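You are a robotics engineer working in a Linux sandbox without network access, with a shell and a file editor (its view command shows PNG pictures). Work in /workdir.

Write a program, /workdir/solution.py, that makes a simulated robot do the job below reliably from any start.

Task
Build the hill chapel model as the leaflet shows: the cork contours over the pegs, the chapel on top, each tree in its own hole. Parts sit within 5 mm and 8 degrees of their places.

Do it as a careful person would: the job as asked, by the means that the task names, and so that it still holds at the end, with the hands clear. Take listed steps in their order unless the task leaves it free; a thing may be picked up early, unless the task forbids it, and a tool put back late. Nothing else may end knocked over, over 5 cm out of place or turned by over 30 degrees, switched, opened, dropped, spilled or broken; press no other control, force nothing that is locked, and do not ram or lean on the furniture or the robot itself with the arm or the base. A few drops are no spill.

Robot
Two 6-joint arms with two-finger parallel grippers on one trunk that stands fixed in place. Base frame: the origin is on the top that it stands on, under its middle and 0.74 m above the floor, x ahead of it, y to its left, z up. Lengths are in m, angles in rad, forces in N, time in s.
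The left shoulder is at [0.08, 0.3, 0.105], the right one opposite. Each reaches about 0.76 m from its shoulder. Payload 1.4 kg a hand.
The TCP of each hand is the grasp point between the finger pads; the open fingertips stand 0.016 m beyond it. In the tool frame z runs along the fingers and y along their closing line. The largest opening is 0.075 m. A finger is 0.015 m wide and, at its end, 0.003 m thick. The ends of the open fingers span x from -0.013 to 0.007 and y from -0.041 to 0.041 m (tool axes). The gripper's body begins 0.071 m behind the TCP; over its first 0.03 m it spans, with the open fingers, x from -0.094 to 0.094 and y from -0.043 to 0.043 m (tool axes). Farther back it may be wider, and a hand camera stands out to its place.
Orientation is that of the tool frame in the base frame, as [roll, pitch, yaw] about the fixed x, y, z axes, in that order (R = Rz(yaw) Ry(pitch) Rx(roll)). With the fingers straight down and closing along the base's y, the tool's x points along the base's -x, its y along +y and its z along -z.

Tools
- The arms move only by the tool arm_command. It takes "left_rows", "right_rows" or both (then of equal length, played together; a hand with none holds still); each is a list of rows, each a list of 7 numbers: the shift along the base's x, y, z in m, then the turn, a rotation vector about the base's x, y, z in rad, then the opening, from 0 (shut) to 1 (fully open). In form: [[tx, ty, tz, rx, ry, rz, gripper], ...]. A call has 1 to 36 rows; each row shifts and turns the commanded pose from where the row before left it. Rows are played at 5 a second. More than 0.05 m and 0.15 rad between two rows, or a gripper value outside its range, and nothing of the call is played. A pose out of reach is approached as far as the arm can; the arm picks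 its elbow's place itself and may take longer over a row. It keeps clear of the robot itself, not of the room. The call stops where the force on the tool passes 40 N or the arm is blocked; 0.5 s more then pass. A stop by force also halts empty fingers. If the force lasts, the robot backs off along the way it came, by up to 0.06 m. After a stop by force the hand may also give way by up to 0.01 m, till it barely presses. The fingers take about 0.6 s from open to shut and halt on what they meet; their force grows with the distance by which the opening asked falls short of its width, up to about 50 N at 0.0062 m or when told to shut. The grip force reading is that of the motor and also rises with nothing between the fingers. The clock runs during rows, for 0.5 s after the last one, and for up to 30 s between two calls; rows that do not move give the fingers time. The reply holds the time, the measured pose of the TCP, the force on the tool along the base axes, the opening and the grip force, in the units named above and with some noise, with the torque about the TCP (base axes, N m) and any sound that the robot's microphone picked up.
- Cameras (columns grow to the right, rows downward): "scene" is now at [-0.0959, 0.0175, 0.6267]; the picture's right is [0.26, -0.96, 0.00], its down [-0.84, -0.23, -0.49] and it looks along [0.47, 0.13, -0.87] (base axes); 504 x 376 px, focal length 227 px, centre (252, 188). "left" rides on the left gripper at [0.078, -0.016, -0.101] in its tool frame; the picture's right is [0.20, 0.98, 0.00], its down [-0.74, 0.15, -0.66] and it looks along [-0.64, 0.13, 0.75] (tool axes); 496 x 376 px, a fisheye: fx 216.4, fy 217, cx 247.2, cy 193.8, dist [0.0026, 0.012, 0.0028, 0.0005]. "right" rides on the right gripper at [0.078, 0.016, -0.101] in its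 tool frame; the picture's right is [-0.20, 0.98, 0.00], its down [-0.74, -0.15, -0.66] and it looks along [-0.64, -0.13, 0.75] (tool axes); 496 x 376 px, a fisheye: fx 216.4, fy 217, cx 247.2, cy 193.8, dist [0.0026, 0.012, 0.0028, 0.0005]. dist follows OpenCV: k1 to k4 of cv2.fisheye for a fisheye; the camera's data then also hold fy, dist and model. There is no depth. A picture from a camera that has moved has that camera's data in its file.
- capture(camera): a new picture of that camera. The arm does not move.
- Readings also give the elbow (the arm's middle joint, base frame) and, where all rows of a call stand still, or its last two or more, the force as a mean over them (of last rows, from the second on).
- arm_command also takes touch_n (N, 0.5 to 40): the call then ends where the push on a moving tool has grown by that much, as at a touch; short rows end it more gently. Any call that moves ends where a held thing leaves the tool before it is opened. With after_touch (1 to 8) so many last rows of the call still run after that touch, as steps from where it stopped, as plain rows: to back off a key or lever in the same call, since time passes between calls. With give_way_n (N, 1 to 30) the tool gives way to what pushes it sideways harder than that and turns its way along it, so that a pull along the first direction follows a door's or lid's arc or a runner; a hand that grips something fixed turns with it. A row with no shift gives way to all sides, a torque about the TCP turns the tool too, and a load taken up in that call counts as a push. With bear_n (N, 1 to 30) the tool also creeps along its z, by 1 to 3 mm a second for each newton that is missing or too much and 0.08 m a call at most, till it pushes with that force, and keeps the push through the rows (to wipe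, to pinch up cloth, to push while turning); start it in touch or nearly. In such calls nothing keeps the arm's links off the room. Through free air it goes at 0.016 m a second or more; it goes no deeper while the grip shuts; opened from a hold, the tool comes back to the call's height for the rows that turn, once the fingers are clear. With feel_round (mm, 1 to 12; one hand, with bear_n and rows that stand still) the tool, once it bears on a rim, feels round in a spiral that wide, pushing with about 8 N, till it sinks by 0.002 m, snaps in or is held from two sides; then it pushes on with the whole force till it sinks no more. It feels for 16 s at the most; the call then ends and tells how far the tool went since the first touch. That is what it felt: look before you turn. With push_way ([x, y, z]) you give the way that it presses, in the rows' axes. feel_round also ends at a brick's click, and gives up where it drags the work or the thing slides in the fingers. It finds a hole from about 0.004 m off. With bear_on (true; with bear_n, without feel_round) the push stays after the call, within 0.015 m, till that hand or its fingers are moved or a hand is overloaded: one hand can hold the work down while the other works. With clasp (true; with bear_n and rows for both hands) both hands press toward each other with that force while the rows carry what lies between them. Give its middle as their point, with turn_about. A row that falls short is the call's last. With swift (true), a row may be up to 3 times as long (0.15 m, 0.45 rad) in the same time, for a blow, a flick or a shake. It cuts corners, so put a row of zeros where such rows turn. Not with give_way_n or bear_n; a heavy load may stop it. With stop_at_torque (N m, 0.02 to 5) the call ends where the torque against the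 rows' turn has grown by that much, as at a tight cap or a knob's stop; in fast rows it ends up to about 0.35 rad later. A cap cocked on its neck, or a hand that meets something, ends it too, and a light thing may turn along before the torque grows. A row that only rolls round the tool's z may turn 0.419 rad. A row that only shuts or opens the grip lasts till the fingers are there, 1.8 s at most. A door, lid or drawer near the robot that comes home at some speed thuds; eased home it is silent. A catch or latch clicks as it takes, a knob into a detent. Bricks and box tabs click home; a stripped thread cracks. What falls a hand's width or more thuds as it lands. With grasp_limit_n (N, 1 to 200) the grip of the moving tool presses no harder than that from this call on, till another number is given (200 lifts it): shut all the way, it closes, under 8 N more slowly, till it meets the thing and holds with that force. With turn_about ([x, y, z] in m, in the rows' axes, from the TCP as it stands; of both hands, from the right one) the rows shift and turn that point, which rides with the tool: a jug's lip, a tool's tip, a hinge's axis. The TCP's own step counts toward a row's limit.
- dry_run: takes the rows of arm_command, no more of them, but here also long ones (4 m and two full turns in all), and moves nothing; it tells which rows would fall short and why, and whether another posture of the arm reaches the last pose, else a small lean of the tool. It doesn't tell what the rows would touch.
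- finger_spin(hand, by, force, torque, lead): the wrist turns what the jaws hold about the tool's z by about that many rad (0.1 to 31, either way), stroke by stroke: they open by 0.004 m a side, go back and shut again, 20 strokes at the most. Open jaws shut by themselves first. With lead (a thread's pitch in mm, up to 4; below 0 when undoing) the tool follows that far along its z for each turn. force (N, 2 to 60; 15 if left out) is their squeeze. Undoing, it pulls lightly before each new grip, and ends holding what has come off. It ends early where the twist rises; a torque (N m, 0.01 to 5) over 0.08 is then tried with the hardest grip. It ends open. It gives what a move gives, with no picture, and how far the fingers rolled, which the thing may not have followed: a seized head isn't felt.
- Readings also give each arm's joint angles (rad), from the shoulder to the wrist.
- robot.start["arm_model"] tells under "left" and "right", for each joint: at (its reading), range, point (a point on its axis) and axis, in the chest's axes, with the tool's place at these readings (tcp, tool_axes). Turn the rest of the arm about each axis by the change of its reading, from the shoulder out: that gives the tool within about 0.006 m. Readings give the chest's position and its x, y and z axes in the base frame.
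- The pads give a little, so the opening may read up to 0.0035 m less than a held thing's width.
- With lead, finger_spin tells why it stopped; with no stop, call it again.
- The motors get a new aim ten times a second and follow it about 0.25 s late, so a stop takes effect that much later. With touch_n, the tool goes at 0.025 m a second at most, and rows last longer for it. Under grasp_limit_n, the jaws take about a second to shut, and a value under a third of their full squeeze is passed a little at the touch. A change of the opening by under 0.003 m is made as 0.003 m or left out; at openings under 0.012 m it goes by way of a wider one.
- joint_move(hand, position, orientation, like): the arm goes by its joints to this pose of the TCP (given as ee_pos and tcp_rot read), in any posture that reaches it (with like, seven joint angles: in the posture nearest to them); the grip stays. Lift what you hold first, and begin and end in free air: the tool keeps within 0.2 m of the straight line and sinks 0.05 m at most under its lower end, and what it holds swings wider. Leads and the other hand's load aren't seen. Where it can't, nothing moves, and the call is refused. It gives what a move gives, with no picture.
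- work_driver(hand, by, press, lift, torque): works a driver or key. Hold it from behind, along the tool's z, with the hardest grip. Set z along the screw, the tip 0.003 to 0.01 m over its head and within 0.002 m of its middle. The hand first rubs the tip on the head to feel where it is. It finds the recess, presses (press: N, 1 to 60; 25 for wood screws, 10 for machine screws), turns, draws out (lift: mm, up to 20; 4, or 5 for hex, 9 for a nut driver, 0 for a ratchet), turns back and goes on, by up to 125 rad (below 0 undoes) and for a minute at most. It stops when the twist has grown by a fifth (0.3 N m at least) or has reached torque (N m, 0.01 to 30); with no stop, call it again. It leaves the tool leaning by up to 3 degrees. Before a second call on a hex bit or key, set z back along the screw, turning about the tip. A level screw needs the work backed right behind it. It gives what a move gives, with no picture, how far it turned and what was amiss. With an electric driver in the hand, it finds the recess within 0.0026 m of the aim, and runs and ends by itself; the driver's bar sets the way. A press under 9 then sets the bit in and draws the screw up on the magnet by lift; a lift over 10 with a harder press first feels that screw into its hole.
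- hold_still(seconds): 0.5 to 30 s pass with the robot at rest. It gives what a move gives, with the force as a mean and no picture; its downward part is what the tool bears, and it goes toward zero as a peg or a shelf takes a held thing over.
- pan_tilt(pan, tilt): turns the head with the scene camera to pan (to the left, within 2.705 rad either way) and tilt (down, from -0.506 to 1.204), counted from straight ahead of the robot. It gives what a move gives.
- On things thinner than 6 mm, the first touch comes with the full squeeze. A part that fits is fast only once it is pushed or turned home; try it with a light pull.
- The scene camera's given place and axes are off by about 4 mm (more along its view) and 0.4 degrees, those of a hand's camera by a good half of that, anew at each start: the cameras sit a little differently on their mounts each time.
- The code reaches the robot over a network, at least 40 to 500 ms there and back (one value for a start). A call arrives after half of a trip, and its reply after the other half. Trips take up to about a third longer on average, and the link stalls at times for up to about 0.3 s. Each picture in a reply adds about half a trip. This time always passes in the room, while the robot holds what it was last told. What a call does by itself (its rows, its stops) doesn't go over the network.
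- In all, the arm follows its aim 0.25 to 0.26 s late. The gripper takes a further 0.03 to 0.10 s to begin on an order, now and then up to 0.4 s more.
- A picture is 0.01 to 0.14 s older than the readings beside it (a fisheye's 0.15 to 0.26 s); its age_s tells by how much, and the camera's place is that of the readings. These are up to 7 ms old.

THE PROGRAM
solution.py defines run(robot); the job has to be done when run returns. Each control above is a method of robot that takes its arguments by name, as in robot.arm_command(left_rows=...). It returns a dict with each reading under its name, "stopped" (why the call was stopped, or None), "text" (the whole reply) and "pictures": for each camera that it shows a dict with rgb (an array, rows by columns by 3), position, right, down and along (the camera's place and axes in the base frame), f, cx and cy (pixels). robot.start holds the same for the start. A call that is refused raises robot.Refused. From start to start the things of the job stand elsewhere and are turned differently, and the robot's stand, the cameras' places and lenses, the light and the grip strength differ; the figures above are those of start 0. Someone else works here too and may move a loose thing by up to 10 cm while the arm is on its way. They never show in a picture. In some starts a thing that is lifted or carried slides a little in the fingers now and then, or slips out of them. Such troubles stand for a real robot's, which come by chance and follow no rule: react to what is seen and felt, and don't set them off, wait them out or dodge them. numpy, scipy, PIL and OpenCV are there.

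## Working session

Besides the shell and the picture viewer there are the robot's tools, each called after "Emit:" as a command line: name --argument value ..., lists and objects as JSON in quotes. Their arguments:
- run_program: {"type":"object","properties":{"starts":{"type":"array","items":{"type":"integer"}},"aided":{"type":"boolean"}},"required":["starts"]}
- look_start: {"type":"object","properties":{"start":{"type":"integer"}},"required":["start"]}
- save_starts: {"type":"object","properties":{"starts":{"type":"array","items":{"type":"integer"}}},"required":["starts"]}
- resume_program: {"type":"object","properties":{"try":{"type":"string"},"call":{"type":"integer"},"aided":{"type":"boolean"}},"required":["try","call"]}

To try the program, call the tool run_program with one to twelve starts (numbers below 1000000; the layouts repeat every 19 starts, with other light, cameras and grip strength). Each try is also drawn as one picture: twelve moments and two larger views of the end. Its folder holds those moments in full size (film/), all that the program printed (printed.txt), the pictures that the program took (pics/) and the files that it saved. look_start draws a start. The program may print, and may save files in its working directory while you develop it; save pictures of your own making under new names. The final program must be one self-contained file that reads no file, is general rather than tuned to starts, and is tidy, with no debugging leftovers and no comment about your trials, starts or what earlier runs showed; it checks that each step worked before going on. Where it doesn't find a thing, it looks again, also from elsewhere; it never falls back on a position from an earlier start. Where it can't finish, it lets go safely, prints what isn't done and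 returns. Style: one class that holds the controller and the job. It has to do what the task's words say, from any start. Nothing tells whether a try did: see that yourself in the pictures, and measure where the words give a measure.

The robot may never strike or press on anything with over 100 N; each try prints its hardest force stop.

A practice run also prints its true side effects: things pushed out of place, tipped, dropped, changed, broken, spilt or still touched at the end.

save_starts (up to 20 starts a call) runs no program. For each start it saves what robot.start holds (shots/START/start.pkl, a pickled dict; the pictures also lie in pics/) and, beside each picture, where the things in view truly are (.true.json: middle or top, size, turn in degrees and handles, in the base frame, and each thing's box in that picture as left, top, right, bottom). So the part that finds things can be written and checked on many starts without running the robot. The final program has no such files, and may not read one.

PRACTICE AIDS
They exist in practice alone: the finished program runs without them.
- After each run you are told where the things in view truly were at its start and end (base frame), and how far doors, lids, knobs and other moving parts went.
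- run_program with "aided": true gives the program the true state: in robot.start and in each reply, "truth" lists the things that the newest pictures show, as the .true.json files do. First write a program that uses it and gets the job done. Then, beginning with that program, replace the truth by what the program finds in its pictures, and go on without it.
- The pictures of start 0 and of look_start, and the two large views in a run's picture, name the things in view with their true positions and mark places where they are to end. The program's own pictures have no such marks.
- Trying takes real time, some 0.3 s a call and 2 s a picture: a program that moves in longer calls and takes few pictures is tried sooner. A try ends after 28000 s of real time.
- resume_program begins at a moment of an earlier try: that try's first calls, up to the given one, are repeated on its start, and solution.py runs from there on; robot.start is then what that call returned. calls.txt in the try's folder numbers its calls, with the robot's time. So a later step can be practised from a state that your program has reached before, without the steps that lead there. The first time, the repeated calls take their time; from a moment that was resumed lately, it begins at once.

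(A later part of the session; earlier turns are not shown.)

```bash
cd /workdir/src; cat c_parts.py d_class.py
```

```text
# ------------------------------------------------------------------------------------------ parts

FOLDS = {"nave": 2, "tower": 4, "spire": 4, "spruce": 24, "birch": 24}
TREES = ("spruce", "birch")
TILTS = np.radians(np.arange(-30, 61, 5))
ALL_TILTS = np.r_[TILTS, np.radians((-90, -75, -60, -50, 65, 70, 80, 90, 105))]
SKEWS = np.radians((0, -10, 10, -20, 20))
TOPPLED = {"nave": [(X, 90), (X, 133), (Y, 90)], "tower": [(X, 90)], "spire": [(X, 109)],
           "spruce": [(Y, 100), (Y, -100)], "birch": [(Y, 90), (Y, -90)]}


def stages():
    """The leaflet's steps. Each lists seats: the kind of part, its pose on the baseboard, and the
    height above that pose at which it first meets its peg or hole."""
    def seat(kind, x, y, z, mouth):
        return Record(name=f"{kind} at ({x:.3f}, {y:.3f})", kind=kind, T=shift(x, y, z), mouth=mouth, part=None)

    levels = {name: BOARD_TOP + LAYER * number for number, name in enumerate(OUTLINES)}
    summit = levels["smallest"] + LAYER
    return [*[[seat(name, 0, 0, z, PEG_TOP - z)] for name, z in levels.items()],
            [seat(kind, x, 0, summit, PEG_TOP - summit) for kind, x in (("nave", WIDE_PEG), ("tower", SQUARE_PEG))],
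            [seat("spire", SQUARE_PEG, 0, summit + 0.058, 0.008)],
            [seat(kind, x, y, levels[name], LAYER) for name, holes in TREE_HOLES.items() for kind, x, y in holes]]


def likenesses(kind):
    """The turns that leave a part looking the same."""
    return spin(Z, np.linspace(0, 2 * np.pi, FOLDS.get(kind, 1), endpoint=False))


def rests_of(kind):
    """The ways a part can rest with its middle over the origin, the upright one first."""
    turns = np.array([np.eye(4)] + [spin(axis, np.radians(angle)) for axis, angle in TOPPLED.get(kind, [])])
    middles = apply(turns, SHAPES[kind].middle[None])[:, 0]
    return shift(*-middles[:, :2].T, -apply(turns, SHAPES[kind].corners)[..., 2].min(1)) @ turns


def laid_down(kind, T):
    """The pose nearest to T in which a part rests on the table."""
    rests = (rests_of(kind)[:, None] @ likenesses(kind)).reshape(-1, 4, 4)
    rest = rests[(rests[:, 2, :3] @ T[2, :3]).argmax()]
    turn, middle = T[:3, :3] @ rest[:3, :3].T, apply(T, SHAPES[kind].middle[None])[0]
    return shift(*middle[:2]) @ spin(Z, np.arctan2(turn[1, 0] - turn[0, 1], turn[0, 0] + turn[1, 1])) @ rest


def misfit(kind, T, goal):
    """The step from a goal to a part's pose T, but for turns that don't show."""
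    step = min((between(goal @ turn, T) for turn in likenesses(kind)), key=lambda step: norm(step[3:]))
    return step * np.r_[np.ones(5), kind not in TREES]


def pinches(centre, heading, width, play, cost=0.0, pad=None, tilts=ALL_TILTS, roll=0.0):
    """Tool poses, from two sides and at all tilts, that pinch across heading at centre. pad is the
    tool's point that gets there; without it the fingertips go as low as the part's underside allows."""
    found = []
    for turn, tilt in product((heading, heading + np.pi), tilts):
        leaning = spin(Y, -tilt) @ FINGERS_DOWN @ spin(Z, roll)
        if pad is None:
            fingers = apply(leaning, np.vstack([finger.dots for finger in FINGERS.values()]))
            tips = fingers[fingers[:, 2] < fingers[:, 2].min() + 0.008]
            tool = shift(*-(tips.min(0) + tips.max(0))[:2] / 2, 0.002 - tips[:, 2].min()) @ leaning
        else:
            tool = leaning @ shift(*-np.array(pad))
        found.append((shift(*centre) @ spin(Z, turn) @ tool, width, min(play, (FULL_OPENING - width) / 2),
                      cost + 1.5 * (tilt - 0.25) ** 2))
    return found


def grasp_table(grasps):
    return Record(**dict(zip(("T", "width", "play", "cost"), map(np.array, zip(*grasps)))))


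def grasps_of(kind):
    """The ways to hold a part. A contour is pinched between its window and its rim."""
    if kind in OUTLINES:
        piece = SHAPES[kind].pieces[0]
        rim = along(piece.starts, piece.ends, np.full(len(piece.starts), 8))[0]
        places = [(1, 1, 0), (1, -1, 0), (0, -1, 0)] if kind in WINDOWED else [(1, 1, 0), (1, 1, 0.02), (1, 1, 0.036)]
        found = []
        for axis, sign, aside in places:
            strip = rim[abs(rim[:, 1 - axis] - aside) < 0.008, axis] * sign
            inner = WINDOW[axis] / 2 if kind in WINDOWED else strip.min()
            centre, width = np.eye(3)[axis] * sign * (strip.max() + inner) / 2 + aside * X, strip.max() - inner
            cost = 0.5 * (width > 0.062) + 0.2 * (axis == 0) + 20 * aside
            found += pinches(centre, (1 - axis) * np.pi / 2, width, 0.008, cost, tilts=TILTS)
    elif kind == "nave":
        found = [way for heading, width, cost in ((0, 0.033, 0), (np.pi / 2, 0.064, 1))
                 for way in pinches((0, 0, 0.017), heading, width, 0.01, cost, (-0.003, 0, 0.006))]
    elif kind == "tower":
        found = [way for heading in (0, np.pi / 2) for z, cost in ((0.044, 0), (0.052, 0.3))
                 for way in pinches((0, 0, z), heading, 0.028, 0.01, cost, (-0.002, 0, 0.008))]
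    elif kind == "spire":
        found = [way for heading in (0, np.pi / 2) for way in pinches((0, 0, 0), heading, 0.028, 0.01)]
    else:
        z, width = (0.032, 0.02) if kind == "spruce" else (0.035, 0.022)
        found = pinches((0, 0, z), 0, width, 0.008, pad=(-0.002, 0, 0.0085))[:len(ALL_TILTS)]
    return grasp_table(found)


def pick_out(grasps, which):
    return Record(**{key: values[which] for key, values in vars(grasps).items()})


def rise(mouth):
    """How far a part is lifted to be clear of its place."""
    return max(mouth, 0.006) + 0.006


def backed_off(tool, lift, retreat):
    """A tool pose lifted, then drawn back halfway between straight up and along the fingers."""
    return pose(position=np.multiply.outer(lift, Z) + retreat * unit(Z - tool[..., :3, 2])) @ tool


def towed(body, T):
    """Steps of a fingertip in a contour's window, by heading and length, and the poses that they drag it to."""
    ways, pace = spin(Z, np.radians(np.arange(0, 360, 15)))[:, :3, 0], 0.007
    local = ways @ T[:3, :3]
    contacts, poses = local / abs(local[:, :2] * 2 / WINDOW).max(1)[:, None], [np.repeat(T[None], len(ways), 0)]
    for _ in range(27):
        pivots = apply(poses[-1], contacts[:, None])[:, 0]
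        levers = (pivots - apply(poses[-1], body.middle[None])[:, 0]) * (1, 1, 0)
        turns = pace * np.cross(levers, ways)[:, 2] / (1.1 * body.radius ** 2 + (levers ** 2).sum(1))
        poses.append(pose(position=pivots + pace * ways) @ spin(Z, turns) @ pose(position=-pivots) @ poses[-1])
    # The fingertip crosses the window for one pace before it pulls.
    return ways[:, None] * pace * np.arange(4, 29, 3)[:, None], np.stack(poses[3::3], 1)


GRASPS = {kind: grasps_of(kind) for kind in [*OUTLINES, *FOLDS]}
HOOKS = grasp_table([way for heading, roll in product(np.radians(range(0, 180, 15)), np.radians(range(-90, 91, 45)))
                     for way in pinches((0, 0, 0.002), heading, 0, 0, tilts=np.radians((10, 25, 35, 43, 49, 54)), roll=roll)])
PRESSES = grasp_table(pinches((0, 0, LAYER), 0, 0.044, 0, tilts=TILTS))
FLAT = np.array([1, 1, 0, 0, 0, 1])
DRIFT = np.array([0.001, 0.001, 0.001, 0.0015, 0.0015, 0.0015])
STIFFNESS = np.array([80, 80, 80, 25, 10, 10])
JOLT = np.array([0.004, 0.004, 0.004, 0.06, 0.06, 0.06])
RETREAT, RELEASE = 0.055, 1.0
SCATTER = 0.002
SLIDE = np.array([0.0008, 0.0003, 0.0008, 0.008, 0.03, 0.012])
SNUG = np.array([0.0003, 0.0003, 0.00005, 0.0005, 0.0005, 0.008])
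BOUNDS = np.array([0.003, 0.003, 0.0025, 0.06, 0.06, 0.07])


class ChapelBuilder:
    """Sees, plans and moves the two arms to build the model."""

    def __init__(self, robot):
        self.robot, self.state, self.spread = robot, np.zeros(0), np.zeros((0, 0))
        self.arms = [self.new_arm(name) for name in SIDES]
        head = self.new_node("head", None, np.eye(4), [0] * 6)
        self.scene = self.new_node("scene", head, np.eye(4), [0.004] * 3 + [0.007] * 3 + [0.3] * 3)
        self.things = {}
        for name in ["baseboard", "leaflet", *OUTLINES, "rack", *RACK_ROW, "tower", "spire", "nave"]:
            kind = name.split()[0]
            self.things[name] = self.new_node(name, None, None, [0] * 6, kind=kind, shape=SHAPES[kind], sure=False, missed=0, sought=0)
        self.board, self.rack, self.stages = self.things["baseboard"], self.things["rack"], stages()
        self.table, self.bare, self.care = None, None, 1.0
        self.read(robot.start)

    # ------------------------------------------------------------------------------- the estimate

    def new_node(self, name, parent, T, sigmas, **fields):
        """A frame that rides on a parent (None: the table), with its errors in the filter's state."""
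        block = slice(len(self.state), len(self.state) + len(sigmas))
        self.state, self.spread = np.pad(self.state, (0, len(sigmas))), np.pad(self.spread, (0, len(sigmas)))
        self.spread[block, block] = np.diag(np.square(sigmas))
        return Record(name=name, parent=parent, T=T, block=block, **fields)

    def new_arm(self, name):
        """Each joint's reading errs by an offset, by sag under load, by play and by a drifting rest."""
        start = self.robot.start
        foot = self.new_node("foot", None, shift(0.06, 0.3 * SIDES[name]), [0.007] * 3 + [0.015] * 3)
        tool = pose(Rotation.from_euler("xyz", start[name + "_tcp_rot"]).as_matrix(), start[name + "_ee_pos"])
        q = joint_angles(inverse(foot.T) @ tool)
        arm = self.new_node(name, foot, None, np.r_[[0.04] * 6, 0, 0.002, 0.003, 0.01, 0.01, 0.01, [0.002] * 6, DRIFT],
                            side=SIDES[name], q=q, command=q, parked=np.array([q[0], -0.3, 1.12, 1.5, 0, 0]), held=None,
                            grip=FULL_OPENING, play=np.zeros(6), bias=np.zeros(6), friction=np.ones(6), fumbles=[])
        arm.camera = self.new_node(name, arm, inverse(tool) @ given_pose(start["pictures"][name]),
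                                   [0.002] * 3 + [0.006] * 3 + [0.5, 0.5, 0.3])
        return arm

    def read(self, reply):
        for arm in self.arms:
            tool = pose(Rotation.from_euler("xyz", reply[arm.name + "_tcp_rot"]).as_matrix(), reply[arm.name + "_ee_pos"])
            self.note_motion(arm, tool)
            arm.opening = reply[arm.name + "_opening"]

    def note_motion(self, arm, tool):
        """Take a new reading of the tool's pose; the drifting part of the error fades as the arm moves."""
        q = joint_angles(inverse(arm.parent.T) @ tool)
        drift = slice(arm.block.stop - 6, arm.block.stop)
        fade = np.exp(-abs(q - arm.q).sum() / 0.4)
        self.state[drift] *= fade
        self.spread[drift] *= fade
        self.spread[:, drift] *= fade
        self.spread[drift, drift] += np.diag((1 - fade ** 2) * DRIFT ** 2)
        arm.play, arm.q = np.clip(arm.play + (q - arm.q) / 0.004, -1, 1), q
        arm.causes = np.array([np.ones(6), gravity_torques(q), arm.play, np.ones(6)])

    def joint_errors(self, arm, state):
        return (state[arm.block].reshape(4, 6) * arm.causes).sum(0)

    def placement(self, node, state):
        """A node's pose, and the twist that it gets from a change of the state."""
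        if node is None:
            return np.eye(4), np.zeros((6, len(state)))
        base, twists = self.placement(node.parent, state)
        if node in self.arms:
            frames = base @ links(node.q + self.joint_errors(node, state))
            twists[:, node.block] = (joint_twists(frames)[:, None] * node.causes).reshape(6, -1)
            return frames[-1], twists
        T = base @ nudged(node.T, state[node.block])
        twists[:, node.block][:, :6] = lever(base[:3, :3], T[:3, 3])
        return T, twists

    def where(self, node):
        return self.placement(node, self.state)[0]

    def put_node(self, node, parent, T, sigmas):
        """Start afresh with a node at pose T on a parent; it is fixed along the axes without doubt."""
        node.parent, node.T, node.sure, node.freedom = parent, T, True, np.greater(sigmas, 0)
        self.state[node.block] = self.spread[node.block] = self.spread[:, node.block] = 0
        self.loosen(node, sigmas)

    def loosened(self, spread, node, sigmas):
        """The spread with more doubt about an arm's joints or a thing's pose; a held one turns about the pads."""
        spread, last, causes = spread.copy(), slice(node.block.stop - 6, node.block.stop), np.diag(sigmas)
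        if node.parent in self.arms:
            causes = lever(np.eye(3), 0.008 * Z - node.T[:3, 3]) @ causes
        spread[last, last] += causes @ causes.T
        return spread

    def loosen(self, node, sigmas):
        self.spread = self.loosened(self.spread, node, sigmas)

    def relative(self, node, parent):
        return inverse(self.where(parent)) @ self.where(node)

    def arm_solids(self, arm, q, opening):
        """Fingers, hand and links for joint readings q."""
        frames = np.moveaxis(self.where(arm.parent) @ links(q + self.joint_errors(arm, self.state)), -3, 0)
        parts = [(FINGERS[side], frames[-1] @ shift(y=side * opening / 2)) for side in FINGERS]
        parts += [(HANDS[arm.side], frames[-1]), *zip(LINK_SHAPES[::-1], frames[3::-1])]
        return [Record(shape=body, T=T) for body, T in parts]

    def robot_solids(self, without=None, parked=False):
        solids = [solid for arm in self.arms if arm is not without
                  for solid in self.arm_solids(arm, arm.parked if parked else arm.q, arm.opening)]
        return solids + [Record(shape=STAND, T=np.eye(4))]

    def solids(self, things):
        return [Record(shape=thing.shape, T=self.where(thing)) for thing in things]

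    def is_mounted(self, thing):
        return any(seat.part is thing for stage in self.stages for seat in stage)

    def sure_things(self):
        return [thing for thing in self.things.values() if thing.sure and getattr(thing.parent, "sure", True)]

    # ------------------------------------------------------------------------------------- seeing

    def fit(self, data, camera, things, spread):
        """The state and spread that a picture leads to, and how well each thing then agrees with it."""
        pic, state, arm = picture(data, self.table), self.state, camera.parent
        focal, centre = pic.focal, pic.centre
        carried = [(thing, thing.shape, np.eye(4)) for thing in things]
        blockers = self.robot_solids(without=arm)
        if arm in self.arms:
            carried += [(arm, FINGERS[side], shift(y=side * arm.opening / 2)) for side in FINGERS]
            carried += [(arm, HANDS[arm.side], np.eye(4))]
            blockers += self.arm_solids(arm, arm.q, arm.opening)[-2:]
        edged = [item for item in carried if item[1].slack and not (item[0] is arm and arm.held)]
        hiding = [item for item in carried if not item[1].slack or (item[0] is arm and arm.held)]
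        for turn in range(9):
            pic.T, camera_twists = self.placement(camera, state)
            lens = state[camera.block][6:]
            pic.centre, pic.focal = centre + lens[:2], focal + lens[2]
            placed = [self.placement(node, state) for node, _, _ in edged]
            targets = [Record(shape=body, T=T @ offset) for (_, body, offset), (T, _) in zip(edged, placed)]
            pic.blockers = blockers + [Record(shape=body, T=self.placement(node, state)[0] @ offset)
                                       for node, body, offset in hiding]
            edges = expected_edges(pic, targets, pic.blockers)
            rows = np.zeros((len(edges.owner), len(state)))
            for number, (_, twists) in enumerate(placed):
                rows[edges.owner == number] = edges.twist[edges.owner == number] @ (twists - camera_twists)
            rows[:, camera.block][:, 6:] = np.c_[edges.across, (edges.across * (edges.pixel - centre) / focal).sum(1)]
            used = np.flatnonzero(rows.any(0) & (spread.diagonal() > 0))
            rows, prior = rows[:, used], spread[np.ix_(used, used)]
            doubt = np.sqrt(((rows @ prior) * rows).sum(1) + edges.noise ** 2)
            reach = np.maximum(np.minimum(3 * doubt, 30) * 0.65 ** turn, np.maximum(2, 2.5 * edges.noise))
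            errors, clarity = seen_edges(pic, edges, reach)
            weights = clarity / (1 + np.bincount(edges.owner)[edges.owner] / 60)
            pull, information, errors = robust_step(rows, errors, weights, edges.noise, reach, prior, (state - self.state)[used])
            state = self.state + spread[:, used] @ pull
            if turn and (reach <= np.maximum(2, 2.5 * edges.noise)).all():
                break
        spread = spread - spread[:, used] @ np.linalg.solve(np.eye(len(used)) + information @ prior, information) @ spread[used]
        found, expected = agreement(edges, errors, clarity, len(edged))
        names = [thing.name for thing in things]
        pic.T, pic.blockers, pic.edges, pic.errors = self.placement(camera, state)[0], pic.blockers + targets[len(things):], edges, errors * np.where(clarity > 0, 1, np.nan)
        pic.found, pic.expected = dict(zip(names, found)), dict(zip(names, expected))
        pic.share = {name: (pic.found[name] + 1) / (pic.expected[name] + 1) for name in names}
        return Record(pic=pic, state=state, spread=(spread + spread.T) / 2)

    def absorb(self, data, camera, wanted=None):
        """Correct the estimate by a picture. Things that it shows a little off are followed; those
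        that it doesn't show where they should be are no longer sure."""
        if camera is self.scene:
            camera.parent.T = given_pose(data)
        else:
            self.note_motion(camera.parent, given_pose(data) @ inverse(camera.T))
        things, spread = self.sure_things(), self.spread
        best = self.fit(data, camera, things, spread)
        loose = [thing for thing in things if best.pic.expected[thing.name] > 15 and (thing.parent is not self.board or thing is wanted)]
        doubtful = [thing for thing in loose if best.pic.share[thing.name] < 0.5]
        for _ in range(2 if doubtful else 0):
            wider = self.spread
            for thing in doubtful:
                wider = self.loosened(wider, thing, JOLT * thing.freedom)
            trial = self.fit(data, camera, things, wider)
            better = [thing for thing in doubtful if trial.pic.share[thing.name] > max(0.55, best.pic.share[thing.name] + 0.2)]
            if len(better) == len(doubtful):
                best, spread = trial, wider
            if len(better) in (0, len(doubtful)):
                break
            doubtful = better
        for thing in loose:
            shortfall = 0.35 * best.pic.expected[thing.name] - best.pic.found[thing.name]
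            thing.missed = max(thing.missed + shortfall, 0) if best.pic.share[thing.name] < 0.5 else 0
        lost = [thing for thing in loose if thing.missed > (8 if thing is wanted else 25)]
        for thing in lost:
            thing.sure, thing.missed = thing.parent in lost, 0
        if lost:
            best = self.fit(data, camera, self.sure_things(), spread)
        self.state, self.spread = best.state, best.spread
        return best.pic

    def look(self, camera, wanted=None):
        return self.absorb(self.robot.capture(camera=camera.name)["pictures"][camera.name], camera, wanted)

    def guesses(self, thing, body, pics, others):
        """Where a lost thing may be: each guess has a parent, a pose, its doubt and a bonus for being likely."""
        sigmas = np.array([0.003 + 0.07 * body.radius] * 3 + [0.12] * 3)
        if thing.parent in self.arms:
            pads = self.where(thing.parent) @ shift(z=0.008)
            turns = [*spin(Y, (-0.5, -0.25, 0, 0.25, 0.5)), *spin(Z, (-0.3, 0.3))]
            return [(thing.parent, pads @ shift(x, 0, z) @ turn @ inverse(pads) @ self.where(thing), JOLT, 0)
                    for x, z, turn in product((-0.008, 0, 0.008), (-0.004, 0.006), turns)]
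        turns = np.arange(0, 2 * np.pi / FOLDS.get(thing.kind, 1) - 0.01, np.pi / 18)
        allowed = grown(self.table, min(body.radius, 0.08))
        found = [(None, T, sigmas * FLAT, 0) for T in upright_poses(body, turns, pics, allowed, 8)]
        if thing.T is None:
            return found
        last = self.where(thing)
        found.append((thing.parent, last, JOLT * thing.freedom, 0.1))
        if thing.kind in GRASPS:
            near = allowed & (norm(GRID - last[:2, 3], axis=2) < 0.3)
            fallen = fallen_poses(body, rests_of(thing.kind), pics, relief_of(others), near, 12)
            found += [(None, T, sigmas * (1, 1, 0.3, 0.6, 0.6, 1.5), -0.1) for T in fallen]
            found += [(self.board, self.goal_of(seat) @ shift(z=z), JOLT / 2, -0.1) for seat in self.open_seats()
                      if seat.kind == thing.kind and self.board.sure for z in np.arange(0, seat.mouth, 0.012)]
        return [(parent, T, doubt, bonus - 0.1 * (norm(T[:2, 3] - last[:2, 3]) > 0.15)) for parent, T, doubt, bonus in found]

    def search(self, thing, pics):
        """Look for a thing, with what rides on it, in pictures; true if it is found."""
        riders = [moved(piece, rider.T) for rider in self.things.values() if rider.parent is thing and rider.sure
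                  for piece in rider.shape.pieces]
        body = shape(*thing.shape.pieces, *riders, slack=0.0005) if riders else thing.shape
        others = self.solids(self.sure_things())
        pics = [Record(**{**vars(pic), "blockers": pic.blockers + others}) for pic in pics]
        for pic in pics:
            prepare_search(pic, pic.blockers)

        def tried(parent, T, sigmas, bonus):
            T, found, expected = fit_alone(body, T, sigmas, pics)
            free = parent or all(gap(body, T[None], other.shape, other.T, 0) > -0.0045 for other in others)
            sunk = sum(distance(other.shape, apply(inverse(other.T) @ T, insides(body))) < -0.002 for other in others)
            new = thing.kind not in FOLDS or novelty(body, T[None], pics)[0] > 0.15
            possible = free and new and np.mean(sunk) < 0.15 and apply(T, body.middle[None])[0, 2] > 0.003
            return Record(parent=parent, T=T, sigmas=sigmas, bonus=bonus, score=(found / (expected + 8) + bonus) * possible)

        fits = sorted((tried(*guess) for guess in self.guesses(thing, body, pics, others)), key=lambda fit: -fit.score)
        half_turn = shift(*body.middle) @ spin(Z, np.pi) @ shift(*-body.middle)
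        fits += [tried(None, T, fit.sigmas, fit.bonus) for fit in fits[:3] if not fit.parent for T in (fit.T, fit.T @ half_turn)]
        best = max(fits, key=lambda fit: fit.score, default=None)
        if best and best.sigmas[2] and not best.parent:
            flat = tried(None, laid_down(thing.kind, best.T), JOLT * FLAT, best.bonus + 0.1)
            best = flat if flat.score > best.score else best
        if best and best.score > 0.45:
            if self.board.T is not None and not best.parent:
                best.T = max(best.T @ likenesses(thing.kind), key=lambda turned: turned[:3, 0] @ self.where(self.board)[:3, 0])
            self.put_node(thing, best.parent, inverse(self.where(best.parent)) @ best.T, 0.6 * best.sigmas)
        return thing.sure
```

```bash
cd /workdir/src; sed -n 290,298p a_geom.py; sed -n 1,130p b_see.py
```

```text
    """The gap between two shapes for each pair of their poses, up to enough."""
    relative = inverse(poses_b) @ poses_a
    gaps = np.full(len(relative), enough)
    near = np.flatnonzero(distance(b, apply(relative, a.middle[None])[:, 0]) < a.radius + enough)
    for one, other, T in ((a, b, relative[near]), (b, a, inverse(relative[near]))) if len(near) else ():
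        dots = apply(T, one.dots)
        close = ((dots > other.corners.min(0) - enough) & (dots < other.corners.max(0) + enough)).all(-1)
        np.minimum.at(gaps, near[np.nonzero(close)[0]], distance(other, dots[close]))
    return gaps


# --------------------------------------------------------------------------------------- pictures

GAMMA, SHADING = 1.8, 0.35
CONTRAST = np.array([[0.2, 0.2, 0.2], [0.7, -0.7, 0], [0.4, 0.4, -0.8]])
PAINT = {name: 100 * np.exp(green + np.array([red - 0.11, 0, blue + 0.08])) for name, (red, blue, green) in COLOURS.items()}


def given_pose(data):
    axes = np.array([data["right"], data["down"], data["along"]]).T
    return pose(Rotation.from_matrix(axes).as_matrix(), data["position"])


def picture(data, table=None):
    """A picture with its lens. T is the camera's pose, blockers are the solids in front of it, and
    table marks the cells of the grid that lie on the table."""
    rgb = np.asarray(data["rgb"], np.float32)
    return Record(rgb=rgb, light=cv2.GaussianBlur((rgb / 255) ** GAMMA, (0, 0), 0.5), T=given_pose(data),
                  focal=np.array([data["f"], data.get("fy", data["f"])]), centre=np.array([data["cx"], data["cy"]]),
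                  fisheye=np.array(data["dist"]) if data.get("model") == "fisheye" else None,
                  blockers=[], table=table)


def bulge(pic, angle):
    return np.polyval(np.r_[pic.fisheye[::-1], 1], angle ** 2)


def project(pic, points):
    P = (points - pic.T[:3, 3]) @ pic.T[:3, :3]
    if pic.fisheye is None:
        return P[..., :2] / np.maximum(P[..., 2:], 1e-3) * pic.focal + pic.centre
    radius = np.hypot(P[..., 0], P[..., 1]) + 1e-12
    angle = np.arctan2(radius, P[..., 2])
    return P[..., :2] * (angle * bulge(pic, angle) / radius)[..., None] * pic.focal + pic.centre


def rays(pic, pixels):
    flat = (pixels - pic.centre) / pic.focal
    radius = norm(flat, axis=-1, keepdims=True) + 1e-12
    angle = np.arctan(radius) if pic.fisheye is None else radius
    for _ in range(0 if pic.fisheye is None else 5):
        angle = radius / bulge(pic, angle)
    return np.concatenate([flat * np.sin(angle) / radius, np.cos(angle)], -1) @ pic.T[:3, :3].T


def ground(eye, directions):
    """Where rays meet the table's plane."""
    return eye + directions * (eye[2] / np.maximum(-directions[..., 2:], 1e-3))


def in_frame(pic, pixels):
    inside = ((pixels > 3) & (pixels < np.array(pic.rgb.shape[1::-1]) - 4)).all(-1)
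    return inside if pic.fisheye is None else inside & (norm(pixels - pic.centre, axis=-1) < 236)


def lookup(image, pixels, how=cv2.INTER_CUBIC):
    return cv2.remap(image, pixels.astype(np.float32), None, how, borderMode=cv2.BORDER_REPLICATE)


def crossing(piece, origin, directions):
    """Where rays enter and leave a convex piece, and through which planes."""
    slopes = directions @ piece.planes[:, :3].T
    slopes[abs(slopes) < 1e-9] = 1e-9
    hits = -(piece.planes[:, :3] @ origin + piece.planes[:, 3]) / slopes
    enter, leave = np.where(slopes < 0, hits, -np.inf), np.where(slopes > 0, hits, np.inf)
    return enter.max(1), leave.min(1), enter.argmax(1), leave.argmin(1)


def cast(solids, eye, directions):
    """Depth and colour of the first solid that each ray meets (infinite and the table's for none)."""
    depth, colour = np.full(len(directions), np.inf), np.tile(PAINT["table"], (len(directions), 1))
    for solid in solids:
        axes = solid.T[:3, :3]
        origin, local = (eye - solid.T[:3, 3]) @ axes, directions @ axes
        for piece in solid.shape.pieces:
            toward = piece.middle - origin
            ahead = local @ toward
            near = np.flatnonzero((toward @ toward - ahead ** 2 < piece.radius ** 2) & (ahead > -piece.radius))
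            if not len(near):
                continue
            enter, leave, face, _ = crossing(piece, origin, local[near])
            shade = 0.62 + 0.38 * np.maximum(piece.planes[face, :3] @ axes[2], 0)
            for hole in piece.holes:
                hit = np.flatnonzero(enter < leave)
                into, out_of = crossing(hole, origin, local[near[hit]])[:2]
                through = (into <= enter[hit] + 1e-5) & (enter[hit] < out_of)
                enter[hit[through]], shade[hit[through]] = out_of[through], 0.4
            first = (enter < leave) & (enter > 0.012) & (enter < depth[near])
            depth[near[first]] = enter[first]
            colour[near[first]] = PAINT[piece.colour] * shade[first, None]
    return depth, colour


def predict(pic, solids, directions):
    """Like cast, for a picture's rays, with the floor beyond the table's edge."""
    depth, colours = cast(solids, pic.T[:3, 3], directions)
    if pic.table is not None:
        colours[np.isinf(depth) & ~pic.table[cells_at(ground(pic.T[:3, 3], directions))]] = PAINT["floor"]
    return depth, colours


def outline_segments(piece, eye):
    """The edges of a piece; of a round one, its silhouette as seen from eye."""
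    if not piece.smooth:
        return piece.starts, piece.ends
    corners, ahead = piece.rings.reshape(-1, 3), piece.middle - eye
    flat = (corners - eye) / ((corners - eye) @ ahead)[:, None] @ np.linalg.svd(ahead[None])[2][1:].T
    rim = corners[cv2.convexHull(flat.astype(np.float32), returnPoints=False).ravel()]
    return rim, np.roll(rim, -1, 0)


def expected_edges(pic, targets, blockers):
    """Points on the edges that the targets should show, with the change of colour across each."""
    eye, solids, starts, ends, owners = pic.T[:3, 3], targets + blockers, [], [], []
    for number, solid in enumerate(targets):
        local_eye = apply(inverse(solid.T), eye[None])[0]
        for part in [part for piece in solid.shape.pieces for part in (piece, *piece.holes)]:
            a, b = outline_segments(part, local_eye)
            starts.append(apply(solid.T, a))
            ends.append(apply(solid.T, b))
            owners += [number] * len(a)
    starts, ends = np.vstack(starts), np.vstack(ends)
    lengths = norm(project(pic, starts) - project(pic, ends), axis=1)
    points, segment = along(starts, ends, np.clip(lengths // 3 + (lengths > 1), 0, 60).astype(int))
    pixels, ranges = project(pic, points), norm(points - eye, axis=1)
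    keep = np.flatnonzero(in_frame(pic, pixels))
    keep = keep[cast(solids, eye, (points - eye)[keep] / ranges[keep, None])[0] > ranges[keep] - 0.0012]
    points, segment, pixels, ranges = points[keep], segment[keep], pixels[keep], ranges[keep]
    motion = np.stack([project(pic, points + 1e-6 * axis) - pixels for axis in (X, Y, Z)], -1) * 1e6
```

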